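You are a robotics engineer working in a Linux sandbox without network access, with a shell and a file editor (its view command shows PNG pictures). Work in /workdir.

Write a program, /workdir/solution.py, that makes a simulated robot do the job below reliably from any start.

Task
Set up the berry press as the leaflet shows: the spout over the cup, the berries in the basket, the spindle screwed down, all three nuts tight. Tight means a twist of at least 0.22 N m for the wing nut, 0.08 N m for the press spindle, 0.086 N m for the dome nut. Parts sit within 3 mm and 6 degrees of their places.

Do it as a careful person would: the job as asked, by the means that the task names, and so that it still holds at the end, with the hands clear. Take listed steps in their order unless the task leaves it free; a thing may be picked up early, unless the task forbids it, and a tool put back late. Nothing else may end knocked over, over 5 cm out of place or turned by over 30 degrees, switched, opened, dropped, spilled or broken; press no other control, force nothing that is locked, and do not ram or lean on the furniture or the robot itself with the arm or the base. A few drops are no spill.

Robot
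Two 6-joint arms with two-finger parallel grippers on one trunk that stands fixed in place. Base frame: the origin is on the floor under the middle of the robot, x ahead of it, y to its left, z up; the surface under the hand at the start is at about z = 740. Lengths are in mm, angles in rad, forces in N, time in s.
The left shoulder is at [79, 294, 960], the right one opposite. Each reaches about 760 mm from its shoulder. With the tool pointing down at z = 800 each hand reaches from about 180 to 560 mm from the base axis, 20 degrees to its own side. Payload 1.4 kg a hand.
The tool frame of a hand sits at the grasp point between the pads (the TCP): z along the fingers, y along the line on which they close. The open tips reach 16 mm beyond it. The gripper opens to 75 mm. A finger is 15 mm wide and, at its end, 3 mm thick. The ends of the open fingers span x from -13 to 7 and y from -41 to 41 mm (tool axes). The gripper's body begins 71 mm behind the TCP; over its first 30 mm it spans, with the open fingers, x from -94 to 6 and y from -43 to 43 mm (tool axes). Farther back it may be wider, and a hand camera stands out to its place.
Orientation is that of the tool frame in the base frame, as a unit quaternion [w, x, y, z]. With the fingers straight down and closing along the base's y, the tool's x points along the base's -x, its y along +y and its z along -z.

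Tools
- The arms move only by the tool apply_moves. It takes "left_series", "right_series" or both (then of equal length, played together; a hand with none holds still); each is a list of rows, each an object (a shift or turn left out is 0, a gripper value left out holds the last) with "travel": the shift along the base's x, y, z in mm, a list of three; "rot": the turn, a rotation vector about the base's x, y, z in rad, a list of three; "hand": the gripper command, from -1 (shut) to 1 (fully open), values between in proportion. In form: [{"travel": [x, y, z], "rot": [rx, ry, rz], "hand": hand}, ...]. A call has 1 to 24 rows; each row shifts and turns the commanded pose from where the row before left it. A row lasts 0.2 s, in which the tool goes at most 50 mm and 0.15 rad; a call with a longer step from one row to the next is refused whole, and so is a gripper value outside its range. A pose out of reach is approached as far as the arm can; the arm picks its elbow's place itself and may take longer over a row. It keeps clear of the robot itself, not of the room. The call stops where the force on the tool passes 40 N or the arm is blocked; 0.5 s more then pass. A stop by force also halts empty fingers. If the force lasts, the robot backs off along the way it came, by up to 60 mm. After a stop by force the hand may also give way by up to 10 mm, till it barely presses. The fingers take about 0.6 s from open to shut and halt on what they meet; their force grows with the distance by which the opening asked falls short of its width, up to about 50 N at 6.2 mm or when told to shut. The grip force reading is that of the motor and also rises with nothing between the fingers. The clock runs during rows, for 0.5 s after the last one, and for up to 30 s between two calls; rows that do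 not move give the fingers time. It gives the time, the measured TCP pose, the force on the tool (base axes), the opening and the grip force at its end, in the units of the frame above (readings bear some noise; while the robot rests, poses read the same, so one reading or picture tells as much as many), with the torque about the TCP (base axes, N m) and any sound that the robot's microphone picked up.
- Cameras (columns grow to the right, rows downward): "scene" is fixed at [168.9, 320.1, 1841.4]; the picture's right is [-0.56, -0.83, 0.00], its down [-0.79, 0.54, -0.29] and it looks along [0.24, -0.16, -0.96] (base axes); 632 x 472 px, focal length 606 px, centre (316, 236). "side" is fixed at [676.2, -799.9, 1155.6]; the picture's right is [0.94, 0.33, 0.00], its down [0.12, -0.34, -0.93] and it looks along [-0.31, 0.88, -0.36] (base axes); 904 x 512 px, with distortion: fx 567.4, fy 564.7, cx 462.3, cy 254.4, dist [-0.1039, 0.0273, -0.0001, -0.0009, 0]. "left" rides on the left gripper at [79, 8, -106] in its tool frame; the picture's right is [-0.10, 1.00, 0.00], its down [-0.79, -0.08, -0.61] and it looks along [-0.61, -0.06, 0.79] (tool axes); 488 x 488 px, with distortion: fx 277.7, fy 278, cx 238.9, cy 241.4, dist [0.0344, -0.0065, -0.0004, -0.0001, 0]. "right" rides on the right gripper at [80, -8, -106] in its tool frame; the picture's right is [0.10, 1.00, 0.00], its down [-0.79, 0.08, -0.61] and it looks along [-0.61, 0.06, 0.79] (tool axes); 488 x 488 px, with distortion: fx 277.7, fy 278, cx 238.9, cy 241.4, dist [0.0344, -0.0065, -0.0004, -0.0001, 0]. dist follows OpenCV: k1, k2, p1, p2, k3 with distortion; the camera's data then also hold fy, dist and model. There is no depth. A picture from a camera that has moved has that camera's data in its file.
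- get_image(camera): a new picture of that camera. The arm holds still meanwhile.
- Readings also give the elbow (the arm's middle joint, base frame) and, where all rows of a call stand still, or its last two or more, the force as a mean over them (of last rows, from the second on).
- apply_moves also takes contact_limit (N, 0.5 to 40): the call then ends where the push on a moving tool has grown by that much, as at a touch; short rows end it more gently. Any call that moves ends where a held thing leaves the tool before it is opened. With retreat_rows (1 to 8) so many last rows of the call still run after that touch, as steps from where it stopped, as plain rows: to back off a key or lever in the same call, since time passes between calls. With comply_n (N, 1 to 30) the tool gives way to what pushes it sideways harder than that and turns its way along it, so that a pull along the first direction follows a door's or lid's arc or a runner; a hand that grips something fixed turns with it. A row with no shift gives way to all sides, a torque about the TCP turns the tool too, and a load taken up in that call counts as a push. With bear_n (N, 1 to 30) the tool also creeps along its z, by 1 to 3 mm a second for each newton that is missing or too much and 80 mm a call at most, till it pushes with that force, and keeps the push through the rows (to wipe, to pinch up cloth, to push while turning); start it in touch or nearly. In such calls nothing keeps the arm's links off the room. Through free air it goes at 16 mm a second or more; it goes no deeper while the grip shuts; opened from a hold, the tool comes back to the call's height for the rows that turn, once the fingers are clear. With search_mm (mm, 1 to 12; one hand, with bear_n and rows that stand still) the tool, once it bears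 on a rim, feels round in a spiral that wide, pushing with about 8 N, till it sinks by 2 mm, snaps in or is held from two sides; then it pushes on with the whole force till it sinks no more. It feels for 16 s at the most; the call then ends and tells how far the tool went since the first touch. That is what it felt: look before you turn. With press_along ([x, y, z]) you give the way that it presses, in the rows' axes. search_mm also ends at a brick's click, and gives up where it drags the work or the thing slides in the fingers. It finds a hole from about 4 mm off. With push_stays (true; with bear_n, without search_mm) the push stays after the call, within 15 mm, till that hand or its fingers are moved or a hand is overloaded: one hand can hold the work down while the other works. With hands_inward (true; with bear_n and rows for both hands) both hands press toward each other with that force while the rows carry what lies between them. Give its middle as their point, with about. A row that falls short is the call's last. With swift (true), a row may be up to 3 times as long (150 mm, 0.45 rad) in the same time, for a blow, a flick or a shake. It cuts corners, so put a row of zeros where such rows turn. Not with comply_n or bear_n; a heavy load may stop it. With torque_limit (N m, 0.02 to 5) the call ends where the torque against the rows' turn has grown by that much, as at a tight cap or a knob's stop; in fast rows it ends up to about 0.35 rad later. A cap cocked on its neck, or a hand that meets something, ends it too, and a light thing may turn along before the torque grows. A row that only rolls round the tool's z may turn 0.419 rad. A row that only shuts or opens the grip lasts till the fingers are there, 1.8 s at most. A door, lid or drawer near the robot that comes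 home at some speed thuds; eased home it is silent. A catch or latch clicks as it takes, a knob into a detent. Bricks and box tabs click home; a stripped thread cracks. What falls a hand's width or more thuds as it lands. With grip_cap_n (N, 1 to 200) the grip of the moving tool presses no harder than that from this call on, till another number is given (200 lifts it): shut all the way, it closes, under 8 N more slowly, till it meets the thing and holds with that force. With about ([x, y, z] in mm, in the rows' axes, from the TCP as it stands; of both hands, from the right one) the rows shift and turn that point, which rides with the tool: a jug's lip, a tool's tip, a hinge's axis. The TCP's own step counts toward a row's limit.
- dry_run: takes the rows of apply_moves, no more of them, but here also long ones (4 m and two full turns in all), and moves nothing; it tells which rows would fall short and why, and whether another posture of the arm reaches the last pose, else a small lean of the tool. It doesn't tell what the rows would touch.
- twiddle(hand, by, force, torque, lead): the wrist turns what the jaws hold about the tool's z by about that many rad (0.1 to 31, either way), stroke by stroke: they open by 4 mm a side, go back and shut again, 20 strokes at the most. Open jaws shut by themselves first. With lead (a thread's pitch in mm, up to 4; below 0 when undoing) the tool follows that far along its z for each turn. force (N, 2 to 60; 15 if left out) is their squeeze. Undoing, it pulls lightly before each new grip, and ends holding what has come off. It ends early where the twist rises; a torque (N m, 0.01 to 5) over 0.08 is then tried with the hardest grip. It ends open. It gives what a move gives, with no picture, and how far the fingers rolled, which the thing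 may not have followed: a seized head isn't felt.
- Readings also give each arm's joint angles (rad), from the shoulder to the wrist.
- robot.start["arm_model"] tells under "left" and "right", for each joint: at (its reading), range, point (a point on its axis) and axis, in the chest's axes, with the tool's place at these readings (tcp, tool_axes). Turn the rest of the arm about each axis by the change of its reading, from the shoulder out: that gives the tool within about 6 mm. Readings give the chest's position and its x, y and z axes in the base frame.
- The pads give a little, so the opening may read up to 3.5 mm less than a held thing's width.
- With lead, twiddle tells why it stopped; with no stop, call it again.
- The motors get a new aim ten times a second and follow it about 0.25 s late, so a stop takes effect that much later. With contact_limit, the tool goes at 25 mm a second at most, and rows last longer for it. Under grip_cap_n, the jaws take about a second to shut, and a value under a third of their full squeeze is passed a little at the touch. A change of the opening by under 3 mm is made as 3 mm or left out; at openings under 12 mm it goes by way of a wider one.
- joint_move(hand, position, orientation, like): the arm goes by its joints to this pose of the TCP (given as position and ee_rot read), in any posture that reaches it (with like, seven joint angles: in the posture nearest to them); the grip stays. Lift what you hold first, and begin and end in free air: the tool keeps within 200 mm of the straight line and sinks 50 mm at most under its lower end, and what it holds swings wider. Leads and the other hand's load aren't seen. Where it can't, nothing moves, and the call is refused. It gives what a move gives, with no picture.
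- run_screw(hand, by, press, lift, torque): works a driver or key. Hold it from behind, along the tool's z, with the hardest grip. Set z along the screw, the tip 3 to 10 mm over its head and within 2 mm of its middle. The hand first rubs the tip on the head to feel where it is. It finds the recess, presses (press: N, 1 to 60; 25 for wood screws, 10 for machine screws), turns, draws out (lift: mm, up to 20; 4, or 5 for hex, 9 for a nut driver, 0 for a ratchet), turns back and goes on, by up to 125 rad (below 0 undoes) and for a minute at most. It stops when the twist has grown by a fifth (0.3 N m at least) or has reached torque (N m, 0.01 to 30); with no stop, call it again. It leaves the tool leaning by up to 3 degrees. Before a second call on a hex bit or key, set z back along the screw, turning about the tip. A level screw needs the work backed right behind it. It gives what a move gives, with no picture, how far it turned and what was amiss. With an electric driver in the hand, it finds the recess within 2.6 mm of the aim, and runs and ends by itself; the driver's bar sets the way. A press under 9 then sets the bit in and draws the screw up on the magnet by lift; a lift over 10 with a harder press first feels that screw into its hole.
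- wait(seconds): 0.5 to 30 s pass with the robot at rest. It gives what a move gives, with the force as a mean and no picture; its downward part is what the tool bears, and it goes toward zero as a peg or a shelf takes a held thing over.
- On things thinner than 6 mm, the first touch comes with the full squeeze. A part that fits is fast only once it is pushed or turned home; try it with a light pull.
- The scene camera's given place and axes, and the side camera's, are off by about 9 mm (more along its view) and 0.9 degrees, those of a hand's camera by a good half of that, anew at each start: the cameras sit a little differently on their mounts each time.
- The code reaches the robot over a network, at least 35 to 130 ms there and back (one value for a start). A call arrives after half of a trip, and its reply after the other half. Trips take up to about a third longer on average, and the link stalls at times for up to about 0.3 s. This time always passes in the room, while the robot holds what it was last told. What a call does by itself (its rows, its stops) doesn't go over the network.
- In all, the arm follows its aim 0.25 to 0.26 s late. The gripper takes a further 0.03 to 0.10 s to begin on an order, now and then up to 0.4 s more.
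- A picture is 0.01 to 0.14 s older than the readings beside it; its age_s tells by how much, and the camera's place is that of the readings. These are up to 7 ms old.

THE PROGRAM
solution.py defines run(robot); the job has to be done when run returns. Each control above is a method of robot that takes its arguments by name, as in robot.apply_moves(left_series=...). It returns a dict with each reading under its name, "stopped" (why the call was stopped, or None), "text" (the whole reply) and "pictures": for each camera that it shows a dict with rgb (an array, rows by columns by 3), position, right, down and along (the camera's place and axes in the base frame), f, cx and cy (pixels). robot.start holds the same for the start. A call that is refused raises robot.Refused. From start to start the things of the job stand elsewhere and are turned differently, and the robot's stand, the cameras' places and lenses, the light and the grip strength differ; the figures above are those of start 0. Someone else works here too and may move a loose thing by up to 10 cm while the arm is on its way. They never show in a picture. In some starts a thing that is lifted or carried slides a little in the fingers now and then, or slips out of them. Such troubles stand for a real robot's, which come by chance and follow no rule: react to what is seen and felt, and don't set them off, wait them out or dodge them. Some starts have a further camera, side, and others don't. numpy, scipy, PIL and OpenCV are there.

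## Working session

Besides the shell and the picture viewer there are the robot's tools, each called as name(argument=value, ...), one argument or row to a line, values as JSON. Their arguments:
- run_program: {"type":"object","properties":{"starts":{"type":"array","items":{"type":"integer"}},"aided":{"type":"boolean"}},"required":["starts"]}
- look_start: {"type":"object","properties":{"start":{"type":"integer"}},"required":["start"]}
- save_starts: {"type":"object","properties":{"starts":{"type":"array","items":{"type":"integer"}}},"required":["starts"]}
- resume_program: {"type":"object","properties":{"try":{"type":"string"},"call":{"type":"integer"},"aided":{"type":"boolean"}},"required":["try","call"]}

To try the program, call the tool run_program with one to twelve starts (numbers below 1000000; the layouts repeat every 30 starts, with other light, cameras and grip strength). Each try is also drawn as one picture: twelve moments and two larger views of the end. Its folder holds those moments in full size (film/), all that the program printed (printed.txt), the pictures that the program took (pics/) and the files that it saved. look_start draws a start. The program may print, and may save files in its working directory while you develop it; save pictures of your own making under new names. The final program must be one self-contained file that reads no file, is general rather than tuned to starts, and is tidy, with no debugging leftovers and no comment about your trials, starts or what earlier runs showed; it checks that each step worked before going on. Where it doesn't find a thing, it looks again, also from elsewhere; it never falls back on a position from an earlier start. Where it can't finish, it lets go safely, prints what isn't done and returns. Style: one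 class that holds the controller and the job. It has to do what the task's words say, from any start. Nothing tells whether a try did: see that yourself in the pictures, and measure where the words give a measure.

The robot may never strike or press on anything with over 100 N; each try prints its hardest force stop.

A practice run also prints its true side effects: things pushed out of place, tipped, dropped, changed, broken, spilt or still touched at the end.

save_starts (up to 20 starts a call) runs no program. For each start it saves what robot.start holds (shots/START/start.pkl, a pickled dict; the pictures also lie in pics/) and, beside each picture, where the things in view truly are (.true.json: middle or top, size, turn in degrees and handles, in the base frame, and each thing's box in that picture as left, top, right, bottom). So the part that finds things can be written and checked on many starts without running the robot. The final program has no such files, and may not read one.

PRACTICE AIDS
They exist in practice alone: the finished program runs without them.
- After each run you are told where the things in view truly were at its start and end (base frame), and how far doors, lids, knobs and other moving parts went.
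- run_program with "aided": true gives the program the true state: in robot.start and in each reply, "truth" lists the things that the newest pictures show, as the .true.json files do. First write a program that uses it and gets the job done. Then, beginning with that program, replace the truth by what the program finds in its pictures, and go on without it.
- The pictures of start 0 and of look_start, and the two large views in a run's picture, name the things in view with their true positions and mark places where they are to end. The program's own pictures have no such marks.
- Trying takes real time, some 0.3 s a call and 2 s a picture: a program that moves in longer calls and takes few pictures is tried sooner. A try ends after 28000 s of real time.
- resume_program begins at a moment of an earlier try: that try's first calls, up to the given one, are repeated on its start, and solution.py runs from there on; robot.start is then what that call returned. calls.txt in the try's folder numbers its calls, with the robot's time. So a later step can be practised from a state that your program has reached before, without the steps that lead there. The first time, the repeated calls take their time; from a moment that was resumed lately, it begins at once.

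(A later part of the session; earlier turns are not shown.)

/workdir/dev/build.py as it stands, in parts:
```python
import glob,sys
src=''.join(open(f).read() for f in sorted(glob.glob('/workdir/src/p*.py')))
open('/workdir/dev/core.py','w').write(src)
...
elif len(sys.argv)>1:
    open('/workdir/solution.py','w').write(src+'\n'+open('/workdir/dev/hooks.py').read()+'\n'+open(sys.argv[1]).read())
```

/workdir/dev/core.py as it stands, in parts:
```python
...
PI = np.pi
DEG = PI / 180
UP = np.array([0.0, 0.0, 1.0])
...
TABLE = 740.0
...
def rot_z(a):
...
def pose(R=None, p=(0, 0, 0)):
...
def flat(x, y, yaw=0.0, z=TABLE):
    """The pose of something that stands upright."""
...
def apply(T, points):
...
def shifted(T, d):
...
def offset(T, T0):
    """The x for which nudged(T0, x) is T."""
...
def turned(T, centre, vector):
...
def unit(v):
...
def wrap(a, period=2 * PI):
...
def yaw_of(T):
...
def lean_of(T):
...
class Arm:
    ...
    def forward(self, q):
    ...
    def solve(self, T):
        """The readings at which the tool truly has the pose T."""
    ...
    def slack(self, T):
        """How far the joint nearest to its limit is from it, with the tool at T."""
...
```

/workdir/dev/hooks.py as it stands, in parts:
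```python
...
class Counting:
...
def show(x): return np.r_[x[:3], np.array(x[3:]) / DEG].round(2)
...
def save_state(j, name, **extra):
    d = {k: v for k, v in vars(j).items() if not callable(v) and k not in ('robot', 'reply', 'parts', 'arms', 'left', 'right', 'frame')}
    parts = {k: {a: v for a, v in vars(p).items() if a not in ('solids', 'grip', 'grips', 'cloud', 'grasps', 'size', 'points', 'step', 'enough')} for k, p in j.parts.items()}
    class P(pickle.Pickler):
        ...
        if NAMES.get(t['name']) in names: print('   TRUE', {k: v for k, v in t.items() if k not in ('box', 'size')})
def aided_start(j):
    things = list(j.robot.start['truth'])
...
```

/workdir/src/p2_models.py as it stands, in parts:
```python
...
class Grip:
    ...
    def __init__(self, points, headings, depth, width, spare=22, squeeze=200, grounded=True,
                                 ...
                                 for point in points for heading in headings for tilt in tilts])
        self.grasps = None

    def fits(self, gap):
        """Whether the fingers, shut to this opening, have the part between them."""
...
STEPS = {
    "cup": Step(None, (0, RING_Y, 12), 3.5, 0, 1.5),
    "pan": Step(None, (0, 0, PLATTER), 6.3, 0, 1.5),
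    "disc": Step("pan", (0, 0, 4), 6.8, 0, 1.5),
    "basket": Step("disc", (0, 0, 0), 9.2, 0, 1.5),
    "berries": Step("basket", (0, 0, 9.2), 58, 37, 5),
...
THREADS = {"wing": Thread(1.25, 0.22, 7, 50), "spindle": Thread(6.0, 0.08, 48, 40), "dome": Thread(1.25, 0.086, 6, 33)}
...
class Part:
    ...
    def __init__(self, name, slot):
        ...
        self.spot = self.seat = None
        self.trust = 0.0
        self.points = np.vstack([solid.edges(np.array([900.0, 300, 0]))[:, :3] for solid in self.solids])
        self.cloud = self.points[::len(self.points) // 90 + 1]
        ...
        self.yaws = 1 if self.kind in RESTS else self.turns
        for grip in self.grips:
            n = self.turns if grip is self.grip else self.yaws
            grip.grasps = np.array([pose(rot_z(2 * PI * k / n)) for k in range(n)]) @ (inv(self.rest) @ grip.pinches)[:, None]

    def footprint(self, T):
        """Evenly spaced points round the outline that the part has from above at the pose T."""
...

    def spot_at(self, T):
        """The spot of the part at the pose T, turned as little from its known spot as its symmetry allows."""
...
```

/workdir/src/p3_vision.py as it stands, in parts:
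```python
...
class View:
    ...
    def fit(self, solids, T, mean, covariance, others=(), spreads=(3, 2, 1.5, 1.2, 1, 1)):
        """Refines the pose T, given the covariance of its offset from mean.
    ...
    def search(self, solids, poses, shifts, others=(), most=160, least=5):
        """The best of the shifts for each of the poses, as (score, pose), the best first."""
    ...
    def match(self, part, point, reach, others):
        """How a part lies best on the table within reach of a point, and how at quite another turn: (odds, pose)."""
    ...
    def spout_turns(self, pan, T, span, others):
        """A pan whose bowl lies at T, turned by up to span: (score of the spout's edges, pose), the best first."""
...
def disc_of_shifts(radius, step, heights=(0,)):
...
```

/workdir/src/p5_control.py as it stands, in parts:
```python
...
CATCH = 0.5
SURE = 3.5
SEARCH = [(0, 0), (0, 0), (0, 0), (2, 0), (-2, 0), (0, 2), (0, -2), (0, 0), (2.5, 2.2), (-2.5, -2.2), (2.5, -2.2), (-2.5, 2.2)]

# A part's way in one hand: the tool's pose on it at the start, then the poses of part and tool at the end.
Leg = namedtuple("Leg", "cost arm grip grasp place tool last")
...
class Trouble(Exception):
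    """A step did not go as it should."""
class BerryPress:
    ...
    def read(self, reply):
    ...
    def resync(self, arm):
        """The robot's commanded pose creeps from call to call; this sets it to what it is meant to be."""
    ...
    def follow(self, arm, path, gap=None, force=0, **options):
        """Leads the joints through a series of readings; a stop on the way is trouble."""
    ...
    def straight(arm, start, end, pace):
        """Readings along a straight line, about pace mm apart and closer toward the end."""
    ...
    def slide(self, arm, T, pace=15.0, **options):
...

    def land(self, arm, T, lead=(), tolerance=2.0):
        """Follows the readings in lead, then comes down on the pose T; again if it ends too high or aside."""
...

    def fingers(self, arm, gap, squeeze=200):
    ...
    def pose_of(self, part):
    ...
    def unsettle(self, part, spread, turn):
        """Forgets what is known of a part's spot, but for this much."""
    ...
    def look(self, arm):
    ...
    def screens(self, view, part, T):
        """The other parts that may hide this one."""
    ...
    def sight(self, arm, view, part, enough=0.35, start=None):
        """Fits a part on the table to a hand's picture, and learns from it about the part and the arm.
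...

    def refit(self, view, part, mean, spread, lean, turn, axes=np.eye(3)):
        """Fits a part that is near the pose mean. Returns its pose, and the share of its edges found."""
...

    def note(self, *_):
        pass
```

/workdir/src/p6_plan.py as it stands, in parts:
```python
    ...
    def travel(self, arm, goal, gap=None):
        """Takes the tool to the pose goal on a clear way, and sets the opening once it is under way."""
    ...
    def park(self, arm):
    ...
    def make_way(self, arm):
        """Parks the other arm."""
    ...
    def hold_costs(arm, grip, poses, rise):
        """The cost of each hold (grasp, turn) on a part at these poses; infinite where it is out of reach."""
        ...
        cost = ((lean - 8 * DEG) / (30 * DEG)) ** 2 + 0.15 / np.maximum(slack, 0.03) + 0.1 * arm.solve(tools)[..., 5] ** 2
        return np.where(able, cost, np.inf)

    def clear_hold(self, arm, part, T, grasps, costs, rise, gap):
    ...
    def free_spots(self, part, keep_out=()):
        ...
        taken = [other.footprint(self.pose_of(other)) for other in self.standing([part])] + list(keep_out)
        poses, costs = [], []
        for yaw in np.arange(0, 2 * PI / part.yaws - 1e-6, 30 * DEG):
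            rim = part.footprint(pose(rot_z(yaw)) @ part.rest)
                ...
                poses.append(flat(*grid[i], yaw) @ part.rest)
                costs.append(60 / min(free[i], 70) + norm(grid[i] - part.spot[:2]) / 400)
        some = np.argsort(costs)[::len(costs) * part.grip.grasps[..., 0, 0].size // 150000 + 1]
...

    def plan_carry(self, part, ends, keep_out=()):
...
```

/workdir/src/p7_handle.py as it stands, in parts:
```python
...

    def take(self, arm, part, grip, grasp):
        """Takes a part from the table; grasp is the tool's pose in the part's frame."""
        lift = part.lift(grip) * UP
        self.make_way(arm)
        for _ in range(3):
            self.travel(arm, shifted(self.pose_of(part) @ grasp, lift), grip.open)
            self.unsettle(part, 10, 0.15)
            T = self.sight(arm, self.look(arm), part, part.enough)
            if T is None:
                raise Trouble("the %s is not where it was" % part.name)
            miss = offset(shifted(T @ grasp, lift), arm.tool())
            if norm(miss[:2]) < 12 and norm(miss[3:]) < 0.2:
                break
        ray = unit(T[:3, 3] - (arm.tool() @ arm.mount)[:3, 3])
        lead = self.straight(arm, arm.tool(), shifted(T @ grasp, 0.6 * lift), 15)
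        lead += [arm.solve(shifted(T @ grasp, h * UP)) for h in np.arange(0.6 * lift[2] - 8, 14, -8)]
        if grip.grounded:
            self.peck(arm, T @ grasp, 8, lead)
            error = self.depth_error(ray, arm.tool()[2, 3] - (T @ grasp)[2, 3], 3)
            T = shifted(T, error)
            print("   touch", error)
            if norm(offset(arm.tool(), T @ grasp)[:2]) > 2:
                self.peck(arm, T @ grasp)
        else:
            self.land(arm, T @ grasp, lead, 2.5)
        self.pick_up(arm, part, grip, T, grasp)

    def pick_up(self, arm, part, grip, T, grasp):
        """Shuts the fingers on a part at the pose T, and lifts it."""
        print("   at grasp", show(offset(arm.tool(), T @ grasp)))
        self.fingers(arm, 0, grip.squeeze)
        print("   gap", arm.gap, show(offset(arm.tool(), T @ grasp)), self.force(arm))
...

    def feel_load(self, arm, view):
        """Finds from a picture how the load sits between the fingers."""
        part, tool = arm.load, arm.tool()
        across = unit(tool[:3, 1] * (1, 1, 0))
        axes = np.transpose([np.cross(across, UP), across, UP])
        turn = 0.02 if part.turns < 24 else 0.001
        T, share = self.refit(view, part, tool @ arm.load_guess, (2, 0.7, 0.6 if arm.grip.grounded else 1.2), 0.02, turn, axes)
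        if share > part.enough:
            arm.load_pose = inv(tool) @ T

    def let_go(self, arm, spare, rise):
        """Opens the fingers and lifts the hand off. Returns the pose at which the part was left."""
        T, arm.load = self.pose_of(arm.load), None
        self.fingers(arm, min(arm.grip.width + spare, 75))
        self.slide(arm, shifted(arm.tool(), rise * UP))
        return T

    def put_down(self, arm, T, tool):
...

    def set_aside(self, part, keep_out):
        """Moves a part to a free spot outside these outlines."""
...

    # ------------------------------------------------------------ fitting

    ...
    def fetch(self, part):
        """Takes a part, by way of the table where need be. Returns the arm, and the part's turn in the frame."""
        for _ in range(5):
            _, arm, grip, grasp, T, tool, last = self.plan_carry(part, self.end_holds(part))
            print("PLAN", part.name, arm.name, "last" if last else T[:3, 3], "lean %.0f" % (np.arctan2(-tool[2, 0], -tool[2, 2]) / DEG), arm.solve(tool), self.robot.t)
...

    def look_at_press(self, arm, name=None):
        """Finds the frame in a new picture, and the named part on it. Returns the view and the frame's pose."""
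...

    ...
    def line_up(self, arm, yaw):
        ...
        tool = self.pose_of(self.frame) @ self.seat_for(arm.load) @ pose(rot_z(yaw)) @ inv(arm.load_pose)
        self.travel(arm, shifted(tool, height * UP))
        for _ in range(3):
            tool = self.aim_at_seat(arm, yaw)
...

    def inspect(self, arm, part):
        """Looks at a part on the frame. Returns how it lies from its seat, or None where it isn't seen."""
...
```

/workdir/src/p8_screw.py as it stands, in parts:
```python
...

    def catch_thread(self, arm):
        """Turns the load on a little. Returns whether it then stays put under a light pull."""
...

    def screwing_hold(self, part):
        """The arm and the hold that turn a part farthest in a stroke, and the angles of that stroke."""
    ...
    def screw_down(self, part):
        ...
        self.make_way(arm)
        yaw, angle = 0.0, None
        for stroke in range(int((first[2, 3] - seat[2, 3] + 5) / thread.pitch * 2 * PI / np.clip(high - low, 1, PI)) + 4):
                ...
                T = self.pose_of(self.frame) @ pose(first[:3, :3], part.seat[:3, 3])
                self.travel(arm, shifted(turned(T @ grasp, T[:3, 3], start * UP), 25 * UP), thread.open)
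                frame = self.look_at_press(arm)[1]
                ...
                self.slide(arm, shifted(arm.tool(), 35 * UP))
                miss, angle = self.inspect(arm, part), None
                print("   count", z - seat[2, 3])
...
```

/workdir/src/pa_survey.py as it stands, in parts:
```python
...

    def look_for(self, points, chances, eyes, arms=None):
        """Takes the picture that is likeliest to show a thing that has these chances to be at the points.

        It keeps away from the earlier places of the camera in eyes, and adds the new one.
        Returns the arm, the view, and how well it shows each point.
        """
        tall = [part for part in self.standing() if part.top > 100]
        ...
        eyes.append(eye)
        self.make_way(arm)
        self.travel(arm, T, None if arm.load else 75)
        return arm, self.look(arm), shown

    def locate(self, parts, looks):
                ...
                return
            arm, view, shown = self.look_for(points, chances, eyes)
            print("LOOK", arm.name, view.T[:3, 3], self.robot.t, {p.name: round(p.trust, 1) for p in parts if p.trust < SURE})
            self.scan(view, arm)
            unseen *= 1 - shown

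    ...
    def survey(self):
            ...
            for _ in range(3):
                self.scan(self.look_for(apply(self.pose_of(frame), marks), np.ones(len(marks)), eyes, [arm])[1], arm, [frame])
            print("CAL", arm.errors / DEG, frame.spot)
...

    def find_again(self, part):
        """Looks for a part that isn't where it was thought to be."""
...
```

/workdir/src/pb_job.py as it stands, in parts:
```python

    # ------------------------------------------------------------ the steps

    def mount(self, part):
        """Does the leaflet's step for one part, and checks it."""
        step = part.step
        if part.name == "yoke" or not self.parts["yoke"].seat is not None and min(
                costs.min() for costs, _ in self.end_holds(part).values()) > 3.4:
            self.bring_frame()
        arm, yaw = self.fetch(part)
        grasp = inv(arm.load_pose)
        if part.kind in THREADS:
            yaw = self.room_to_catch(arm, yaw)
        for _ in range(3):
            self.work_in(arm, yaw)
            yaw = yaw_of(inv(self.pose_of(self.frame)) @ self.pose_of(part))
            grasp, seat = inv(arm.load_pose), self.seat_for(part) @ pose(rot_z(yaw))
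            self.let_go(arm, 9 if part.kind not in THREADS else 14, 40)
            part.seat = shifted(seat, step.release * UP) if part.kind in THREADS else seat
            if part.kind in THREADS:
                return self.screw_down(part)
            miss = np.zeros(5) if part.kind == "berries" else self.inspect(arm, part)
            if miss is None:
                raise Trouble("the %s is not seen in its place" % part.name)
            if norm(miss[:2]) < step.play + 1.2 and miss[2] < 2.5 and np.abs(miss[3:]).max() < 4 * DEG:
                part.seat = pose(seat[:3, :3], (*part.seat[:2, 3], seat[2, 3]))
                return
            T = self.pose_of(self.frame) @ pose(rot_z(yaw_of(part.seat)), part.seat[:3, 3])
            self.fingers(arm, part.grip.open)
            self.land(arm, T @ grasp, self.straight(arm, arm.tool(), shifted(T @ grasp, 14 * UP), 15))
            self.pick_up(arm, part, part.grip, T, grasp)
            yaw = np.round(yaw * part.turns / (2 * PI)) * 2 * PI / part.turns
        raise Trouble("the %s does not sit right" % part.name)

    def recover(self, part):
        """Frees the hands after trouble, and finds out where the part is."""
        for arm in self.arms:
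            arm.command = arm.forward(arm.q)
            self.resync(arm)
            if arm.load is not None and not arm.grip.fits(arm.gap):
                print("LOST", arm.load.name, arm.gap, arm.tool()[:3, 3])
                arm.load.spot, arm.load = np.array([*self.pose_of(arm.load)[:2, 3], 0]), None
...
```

```bash
cd /workdir && cp -r src /workdir/tmp/src_ctx7 && python3 - <<'E'
import re,glob
for p in glob.glob('src/p*.py'):
    s=open(p).read(); s=s.replace("print(","dbg("); open(p,'w').write(s)
def sub(p,a,b,n=1):
    s=open(p).read(); assert s.count(a)>=1,(p,a); open(p,'w').write(s.replace(a,b) if n==0 else s.replace(a,b,n))
def between(p,a,b,new):
    s=open(p).read(); i=s.index(a); k=s.index(b,i) if b else len(s); open(p,'w').write(s[:i]+new+s[k:])

p='src/p2_models.py'
sub(p,"        self.grasps = None\n","        self.grasps = self.strains = None\n")
sub(p,"        self.trust = 0.0\n","        self.trust, self.caught = 0.0, False\n")
between(p,"        for grip in self.grips:\n","    def footprint",'''        self.alike = np.array([pose(rot_z(2 * PI * k / self.turns)) for k in range(self.turns)])
        for grip in self.grips:
            grip.grasps = self.alike[:None if grip is self.grip else self.yaws] @ (inv(self.rest) @ grip.pinches)[:, None]
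            grip.strains = (self.weight * np.cross(grip.pinches[:, :3, 3], grip.pinches[:, :3, 1])[:, 2] / 170) ** 2

''')

p='src/p5_control.py'
between(p,"    def refit(","    def note(",'''    def pinpoint(self, arm, part):
        """Finds a part near its known place in a new picture. Returns where it is for this hand, or None."""
        if part.seat is not None:
            return self.look_at_press(arm)[1] @ part.seat
        view = self.look(arm)
        matches = view.match(part, np.append(part.spot[:2], TABLE), 45, self.screens(view, part, self.pose_of(part)))
        dbg("   pinpoint", [(round(odds, 1), part.spot_at(T) - part.spot) for odds, T in matches])
        matches = [(odds + 2 * (abs(part.spot_at(T) - part.spot)[2] < 0.3), T) for odds, T in matches if odds > -1.2]
        if not matches:
            return None
        T = max(matches, key=lambda match: match[0])[1] @ inv(part.rest)
        part.spot = part.spot_at(T @ part.rest)
        self.unsettle(part, 10, 0.15)
        return self.sight(arm, view, part, 0.7 * part.enough, flat(*part.spot, T[2, 3]) @ part.rest)

    def refit(self, view, part, mean, spread, lean, turn, axes=np.eye(3)):
        """Fits a part that is near the pose mean. Returns its pose, and the share of its edges found."""
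        others = self.screens(view, part, mean)
        covariance = np.diag([0, 0, 0, lean, lean, turn]) ** 2.0
        covariance[:3, :3] = axes * np.square(spread) @ axes.T
        shifts = disc_of_shifts(2.5, 0.25) * spread @ axes.T
        step = 2 / part.size
        poses = [mean @ pose(rot_z(k * step)) for k in np.arange(-(2 * turn // step), 2 * turn // step + 1)]
        found = view.search(part.solids, poses, shifts, others)
        if not found:
            return mean, 0.0
        T, _, share = view.fit(part.solids, found[0][1], mean, covariance, others)
        if part.kind == "pan":
            score, start = max(view.spout_turns(part, T, 0.35, others), key=lambda item: item[0], default=(0, T))
            dbg("   spout %.2f %.1f" % (score, offset(start, T)[5] / DEG))
            if score > SPOUT:
                T, _, share = view.fit(part.solids, start, mean @ inv(T) @ start, covariance, others)
        self.note(view, part, T, others, share, offset(T, mean), 0)
        return T, share

''')
sub(p,"SURE = 3.5\n","SURE = 3.5\nSPOUT = 0.17\nTRIES = 6\n")

p='src/p6_plan.py'
sub(p,"        return np.where(able, cost, np.inf)","        return np.where(able, cost + grip.strains[:, None], np.inf)")
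sub(p,"norm(grid[i] - part.spot[:2]) / 400)","norm(grid[i] - here) / 400)")
sub(p,"        poses, costs = [], []\n","        here, poses, costs = self.pose_of(part)[:2, 3], [], []\n")

p='src/p7_handle.py'
between(p,"    def take(","    def pick_up(",'''    def take(self, arm, part, grip, grasp):
        """Takes a part; grasp is the tool's pose in its frame. Returns False if it lies too unlike what was planned for."""
        lift, planned = part.lift(grip) * UP, self.pose_of(part)
        self.make_way(arm)
        for _ in range(3):
            self.travel(arm, shifted(self.pose_of(part) @ grasp, lift), grip.open)
            T = self.pinpoint(arm, part)
            if T is None:
                part.trust = 0
                raise Trouble("the %s is not where it was" % part.name)
            if norm(offset(T, planned) * (1, 1, 0, 0, 0, 100)) > 20 or arm.slack(T @ grasp) < 0:
                return False
            miss = offset(shifted(T @ grasp, lift), arm.tool())
            if norm(miss[:2]) < 12 and norm(miss[3:]) < 0.2:
                break
        ray = unit(T[:3, 3] - (arm.tool() @ arm.mount)[:3, 3])
        lead = self.straight(arm, arm.tool(), shifted(T @ grasp, 0.6 * lift), 15)
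        lead += [arm.solve(shifted(T @ grasp, h * UP)) for h in np.arange(0.6 * lift[2] - 8, 14, -8)]
        if grip.grounded and part.seat is None:
            self.peck(arm, T @ grasp, 8, lead)
            error = self.depth_error(ray, arm.tool()[2, 3] - (T @ grasp)[2, 3], 3)
            T = shifted(T, error)
            dbg("   touch", error)
            if norm(offset(arm.tool(), T @ grasp)[:2]) > 2:
                self.peck(arm, T @ grasp)
        else:
            self.land(arm, T @ grasp, lead, 2.5)
        self.pick_up(arm, part, grip, T, grasp)
        return True

''')
between(p,"    def feel_load(","    def let_go(",'''    def feel_load(self, arm, view):
        """Finds from a picture how the load sits between the fingers, in which it may have slid."""
        part, tool = arm.load, arm.tool()
        across = unit(tool[:3, 1] * (1, 1, 0))
        axes = np.transpose([np.cross(across, UP), across, UP])
        guess, turn = tool @ arm.load_guess, 0.02 if part.turns < 24 else 0.001
        T, share = self.refit(view, part, guess, (2, 0.7, 0.6 if arm.grip.grounded else 1.2), 0.02, turn, axes)
        poses = [turned(guess, tool[:3, 3], angle * tool[:3, 1]) for angle in np.arange(-24, 25, 3) * DEG]
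        found = view.search(part.solids, poses, disc_of_shifts(12, 1.2) @ axes[:, [0, 2, 1]].T, self.screens(view, part, guess))
        slid, slid_share = self.refit(view, part, found[0][1], (1.5, 0.7, 1.5), 0.04, turn, axes) if found else (T, 0)
        if slid_share > max(1.2 * share + 0.06, part.enough):
            dbg("   SLID", show(offset(slid, guess)))
            arm.load_pose = arm.load_guess = inv(tool) @ slid
        elif share > part.enough:
            arm.load_pose = inv(tool) @ T

''')
between(p,"    def set_aside(","    # ------------------------------------------------------------ fitting",'''    def set_down(self, arm):
        """Puts the load on the best free spot that the hand can reach as it holds it."""
        part, grip = arm.load, copy(arm.grip)
        grip.grasps, grip.strains = (part.alike @ inv(arm.load_pose))[None], np.zeros(1)
        spots, spot_costs = self.free_spots(part)
        costs = self.hold_costs(arm, grip, spots, part.lift(grip))[:, 0]
        for i in np.argsort(costs.min(1) + spot_costs)[:150]:
            option = self.clear_hold(arm, part, spots[i], grip.grasps[0], costs[i], part.lift(grip), grip.open)
            if option:
                return self.put_down(arm, spots[i], option[1])
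        raise Trouble("there is no place to put the %s down" % part.name)

    def set_aside(self, part, keep_out):
        """Moves a part to a free spot outside these outlines."""
        leg = self.plan_carry(part, {arm: (np.zeros(len(part.grip.grasps)), {}) for arm in self.arms}, keep_out)
        dbg("ASIDE", part.name, leg.arm.name, leg.place[:3, 3])
        if self.take(leg.arm, part, leg.grip, leg.grasp):
            self.put_down(leg.arm, leg.place, leg.tool)

''')
between(p,"        for _ in range(5):\n            _, arm, grip","    def look_at_press(",'''        for _ in range(9):
            _, arm, grip, grasp, T, tool, last = self.plan_carry(part, self.end_holds(part))
            dbg("PLAN", part.name, arm.name, "last" if last else T[:3, 3], "lean %.0f %.0f" % tuple(np.arctan2(-t[2, 0], -t[2, 2]) / DEG for t in (self.pose_of(part) @ grasp, tool)), arm.solve(tool), self.robot.t)
            if self.take(arm, part, grip, grasp):
                if last:
                    return arm, yaw_of(inv(self.pose_of(self.frame)) @ tool @ inv(grasp))
                self.put_down(arm, T, tool)
        raise Trouble("the %s could not be brought to the frame" % part.name)

    def visit_press(self, arm, goal, gap=None):
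        """Takes the tool to the pose goal by the frame, and makes sure that the frame is there."""
        goal = inv(self.pose_of(self.frame)) @ goal
        self.make_way(arm)
        self.travel(arm, self.pose_of(self.frame) @ goal, gap)
        if self.sight(arm, self.look(arm), self.frame, 0.25) is None:
            self.find_again([self.frame])
            self.make_way(arm)
            self.travel(arm, self.pose_of(self.frame) @ goal, gap)

''')
sub(p,"        self.travel(arm, shifted(tool, height * UP))\n","        self.visit_press(arm, shifted(tool, height * UP))\n")
between(p,"    def inspect(",None,'''    def inspect(self, part, arm=None):
        """Looks at a part on the frame, first from where this arm is. Returns how far it lies from its seat.

        That is a shift, a lean and a turn. A part that isn't seen from any side counts as lost.
        """
        spread = (0.5, 0.5, 3) if part.kind in THREADS else (1.5, 1.5, 2)
        marks, eyes = apply(self.pose_of(part), part.cloud[::9]), []
        for k in range(4):
            if k or not arm:
                arm = self.go_look(marks, np.ones(len(marks)), eyes)[0]
            view, frame = self.look_at_press(arm)
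            T, share = self.refit(view, part, frame @ part.seat, spread, 0.015, 0.03 if part.turns < 24 else 0.001)
            spout = view.spout_turns(part, T, 0.02, self.screens(view, part, T)) if part.kind == "pan" else [(1,)]
            if share > part.enough and spout and spout[0][0] > SPOUT:
                seat = inv(frame) @ T
                part.seat = pose(rot_z(yaw_of(seat)), seat[:3, 3])
                turn = wrap(yaw_of(seat), 2 * PI / part.turns) * (part.turns < 24 and part.kind not in THREADS)
                dbg("   SEAT", part.name, show(np.r_[offset(seat, self.seat_for(part))[:3], lean_of(seat), 0, turn]))
                return np.append(offset(seat, self.seat_for(part))[:3], (lean_of(seat), turn))
        self.lose(part)
        raise Trouble("the %s is not seen in its place" % part.name)
''')

p='src/p8_screw.py'
sub(p,"        self.make_way(arm)\n        yaw, angle","        yaw, angle")
sub(p,"self.travel(arm, shifted(turned(T @ grasp, T[:3, 3], start * UP), 25 * UP), thread.open)","self.visit_press(arm, shifted(turned(T @ grasp, T[:3, 3], start * UP), 25 * UP), thread.open)")
between(p,"                miss, angle = self.inspect(arm, part), None",None,'''                dbg("   count", z - seat[2, 3])
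                if min(z - seat[2, 3], self.inspect(part, arm)[2]) < 2:
                    part.seat = pose(first[:3, :3] @ rot_z(yaw), seat[:3, 3])
                    return
                angle = None
        self.slide(arm, shifted(arm.tool(), 35 * UP))
        part.caught = self.inspect(part, arm)[2] < part.step.release - 2
        raise Trouble("the %s does not get tight" % part.name)
''')

p='src/p9_drag.py'
sub(p,"        self.make_way(arm)\n        self.travel(arm, shifted(self.post_hold","        self.visit_press(arm, shifted(self.post_hold")

p='src/pa_survey.py'
sub(p,'''    def look_for(self, points, chances, eyes, arms=None):
        """Takes the picture that is likeliest to show a thing that has these chances to be at the points.

        It keeps away from the earlier places of the camera in eyes, and adds the new one.
        Returns the arm, the view, and how well it shows each point.
''','''    def go_look(self, points, chances, eyes, arms=None):
        """Takes a hand to where it is likeliest to see a thing that has these chances to be at the points.

        It keeps away from the earlier places of the camera in eyes, and adds the new one.
        Returns the arm, and how well it sees each point.
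''')
sub(p,"        return arm, self.look(arm), shown","        return arm, shown")
sub(p,'''            arm, view, shown = self.look_for(points, chances, eyes)
            dbg("LOOK", arm.name, view.T[:3, 3],''','''            arm, shown = self.go_look(points, chances, eyes)
            dbg("LOOK", arm.name, eyes[-1],''')
sub(p,"            self.scan(view, arm)\n","            self.scan(self.look(arm), arm, None if len(parts) > 3 else parts)\n")
sub(p,"                self.scan(self.look_for(apply(self.pose_of(frame), marks), np.ones(len(marks)), eyes, [arm])[1], arm, [frame])",
"                self.go_look(apply(self.pose_of(frame), marks), np.ones(len(marks)), eyes, [arm])\n                self.scan(self.look(arm), arm, [frame])")
between(p,"    def find_again(",None,'''    def lose(self, part):
        """Notes that a part has left a hand or its seat, and may be anywhere near."""
        T = self.pose_of(part)
        dbg("LOST", part.name, T[:3, 3])
        for arm in self.arms:
            arm.load = None if arm.load is part else arm.load
        part.spot, part.seat, part.trust, part.caught = np.append(T[:2, 3], yaw_of(T)), None, 0, False

    def find_again(self, parts):
        """Looks for parts that aren't where they were thought to be."""
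        for part in parts:
            part.trust = 0
            self.unsettle(part, 60, 1)
        self.overview()
        self.locate(parts, 14)
''')
open('src/pb_job.py','w').write('''
    # ------------------------------------------------------------ the steps

    def insert(self, part):
        """Brings a part to its place in the frame, and leaves it there; one with a thread has then taken on it."""
        if part.name == "yoke" or min(costs.min() for costs, _ in self.end_holds(part).values()) > 3.4:
            self.bring_frame()
        arm, yaw = self.fetch(part)
        self.work_in(arm, self.room_to_catch(arm, yaw) if part.kind in THREADS else yaw)
        self.leave(arm, part.step.release if part.kind in THREADS else 0)
        return arm

    def leave(self, arm, height):
        """Lets go of the load, which is to stay this high over its seat."""
        part = arm.load
        yaw = yaw_of(inv(self.pose_of(self.frame)) @ self.pose_of(part))
        part.seat, part.caught = self.seat_for(part) @ pose(rot_z(yaw), height * UP), part.kind in THREADS
        self.let_go(arm, 14 if part.caught else 9, 40)

    def mount(self, part):
        """Does the leaflet's step for one part, and checks it."""
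        for thing in (self.frame, part):
            if thing.trust < FOUND:
                raise Trouble("the %s is not found" % thing.name)
        arm = None if part.caught else self.insert(part)
        if part.caught:
            self.screw_down(part)
        elif part.kind != "berries":
            miss = self.inspect(part, arm)
            if norm(miss[:2]) > part.step.play + 1.2 or miss[2] > 2.5 or np.abs(miss[3:]).max() > 4 * DEG:
                raise Trouble("the %s does not sit right" % part.name)
            part.seat[2, 3] = self.seat_for(part)[2, 3]

    def free_hand(self, arm):
        """After trouble, gets a hand clear of the work, and puts down what it still holds."""
        arm.command = arm.forward(arm.q)
        self.resync(arm)
        part = arm.load
        if part and not arm.grip.fits(arm.gap):
            self.lose(part)
        if not arm.load:
            self.fingers(arm, min(arm.gap + 16, 75))
            return self.rise(arm, 30)
        miss = (inv(self.pose_of(self.frame) @ self.seat_for(part)) @ self.pose_of(part))[:3, 3]
        if norm(miss[:2]) < 15 and miss[2] < part.step.entry + 5:
            if self.stays_put(arm):
                return self.leave(arm, miss[2])
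            self.rise(arm, part.step.entry + 10 - miss[2])
        self.set_down(arm)

    def persist(self, step, *parts):
        """Tries a step again after trouble, with the hands freed and whatever is lost sought anew."""
        for attempt in range(TRIES):
            try:
                if attempt:
                    for arm in self.arms:
                        self.free_hand(arm)
                    lost = [part for part in self.parts.values() if part.trust < FOUND and part.name != "leaflet"]
                    if lost and parts:
                        self.find_again(lost)
                return step(*parts)
            except (Trouble, self.robot.Refused) as trouble:
                print("Trouble:", trouble)
        raise Trouble("%d tries failed" % TRIES)

    def withdraw(self):
        """Leaves both hands empty and clear of the work."""
        for arm in self.arms:
            if arm.load:
                self.free_hand(arm)
        for arm in self.arms:
            self.park(arm)

    def work(self):
        to_do = list(STEPS)
        try:
            self.persist(self.survey)
            while to_do:
                self.persist(self.mount, self.parts[to_do[0]])
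                dbg("DONE", to_do[0], self)
                del to_do[0]
            print("The press is set up.")
        except Trouble as trouble:
            print("Not done: %s (%s)." % (", ".join(to_do), trouble))
        try:
            self.persist(self.withdraw)
        except Trouble:
            print("The hands could not be withdrawn.")


def run(robot):
    BerryPress(robot).work()
''')
sub('src/p5_control.py',"SURE = 3.5\n","FOUND, SURE = 1.5, 3.5\n")
sub('src/p5_control.py',"    def land(",'''    def rise(self, arm, height):
        """Lifts the tool straight up by this much, or as far as the arm reaches."""
        heights = np.arange(height, 0, -4.0)
        within = arm.slack(np.array([shifted(arm.tool(), h * UP) for h in heights])) > 0
        if within.any():
            self.slide(arm, shifted(arm.tool(), heights[within][0] * UP))

    def land(''')
between('src/p8_screw.py',"    def catch_thread(","    def screwing_hold(",'''    def stays_put(self, arm):
        """Whether the load stays where it is under a light pull."""
        before = arm.q
        self.follow(arm, [before] * 3, force=7 * UP)
        rise = arm.tool()[2, 3] - arm.tool(before)[2, 3]
        dbg("   pull", rise)
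        if rise < 5:
            self.follow(arm, [before] * 3)
        return rise < 5

    def catch_thread(self, arm):
        """Turns the load on a little. Returns whether it has taken on its thread."""
        self.follow(arm, self.arc(arm, arm.tool(), self.pose_of(arm.load)[:3, 3], 0, -CATCH, 0.1), force=-2.5 * UP)
        return self.stays_put(arm)

''')
for p in glob.glob('src/p*.py'):
    s=open(p).read()
    s=re.sub(r"self\.slide\(arm, shifted\(arm\.tool\(\), (0\.5 \* part\.lift\(grip\)|rise|35|50) \* UP\)\)",r"self.rise(arm, \1)",s); open(p,'w').write(s)
E
grep -n "self.rise\|look_for" src/*.py | cut -c1-140
cat >> dev/hooks.py <<'E'
def dbg(*a):
    if a and a[0] == 'DONE': save_state(a[2], a[1] + '_done'); print('cpu %.0f' % time.process_time())
    else: print(*a)
E
python3 - <<'E'
s=open('/workdir/dev/hooks.py').read()
a=s.index("def aided_start"); b=s.index("def dbg")
s=s[:a]+s[b:]
s=s.replace("('solids', 'grip', 'grips', 'cloud', 'grasps', 'size', 'points', 'step', 'enough')","('solids', 'grip', 'grips', 'cloud', 'grasps', 'size', 'points', 'step', 'enough', 'alike', 'top', 'radius', 'tint', 'weight')")
open('/workdir/dev/hooks.py','w').write(s)
E
cat > dev/t_f.py <<'E'

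def run(robot):
    robot = Counting(robot); j = BerryPress(robot)
    _survey = j.survey
    def survey():
        _survey(); save_state(j, 'survey')
        print('SPOTS', {p.name: (None if p.spot is None else p.spot.round(1).tolist(), round(p.trust, 1)) for p in j.parts.values()})
    j.survey = survey
    try:
        j.work()
    except Exception:
        print('CRASH', traceback.format_exc())
    print('END t', robot.t, 'cpu', time.process_time(), 'calls', robot.n)
E
python3 dev/build.py dev/t_f.py && python3 tmp/names.py; cat tmp/names.py
```

```text
src/pa_survey.py:80:    def look_for(self, points, chances, eyes, arms=None):
src/pa_survey.py:132:            arm, view, shown = self.look_for(points, chances, eyes)
src/pa_survey.py:163:                self.scan(self.look_for(apply(self.pose_of(frame), marks), np.ones(len(marks)), eyes, [arm])[1], arm, [
undefined set()
self attrs {'work'}
import ast,builtins,sys
src=open('/workdir/solution.py').read(); t=ast.parse(src)
defs=set(dir(builtins))
for n in ast.walk(t):
    if isinstance(n,(ast.FunctionDef,ast.ClassDef)): defs.add(n.name)
    if isinstance(n,ast.Name) and isinstance(n.ctx,ast.Store): defs.add(n.id)
    if isinstance(n,ast.arg): defs.add(n.arg)
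    if isinstance(n,ast.alias): defs.add((n.asname or n.name).split('.')[0])
    if isinstance(n,ast.ExceptHandler) and n.name: defs.add(n.name)
print('undefined',{n.id for n in ast.walk(t) if isinstance(n,ast.Name) and n.id not in defs})
attrs={n.attr for n in ast.walk(t) if isinstance(n,ast.Attribute) and isinstance(n.ctx,ast.Store)}|defs
print('self attrs',{n.attr for n in ast.walk(t) if isinstance(n,ast.Attribute) and isinstance(n.value,ast.Name) and n.value.id in('self','j') and n.attr not in attrs})
used={n.id for n in ast.walk(t) if isinstance(n,ast.Name) and isinstance(n.ctx,ast.Load)}|{n.attr for n in ast.walk(t) if isinstance(n,ast.Attribute)}
if len(sys.argv)>1: print('unused',{n.name for n in ast.walk(t) if isinstance(n,ast.FunctionDef) and n.name not in used}|{n.id for n in ast.walk(t) if isinstance(n,ast.Name) and n.id not in used})Traceback (most recent call last):
  File "<stdin>", line 12, in <module>
  File "<stdin>", line 7, in between
ValueError: substring not found
```

```bash
cd /workdir && cp tmp/src_ctx7/*.py src/ && ls -t /tmp/bash_jobs.$UID | head -3 && ls /tmp/bash_jobs.$UID/$(ls -t /tmp/bash_jobs.$UID | sed -n 2p)
```

```text
a499a97c7670
a499a97c7670
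```

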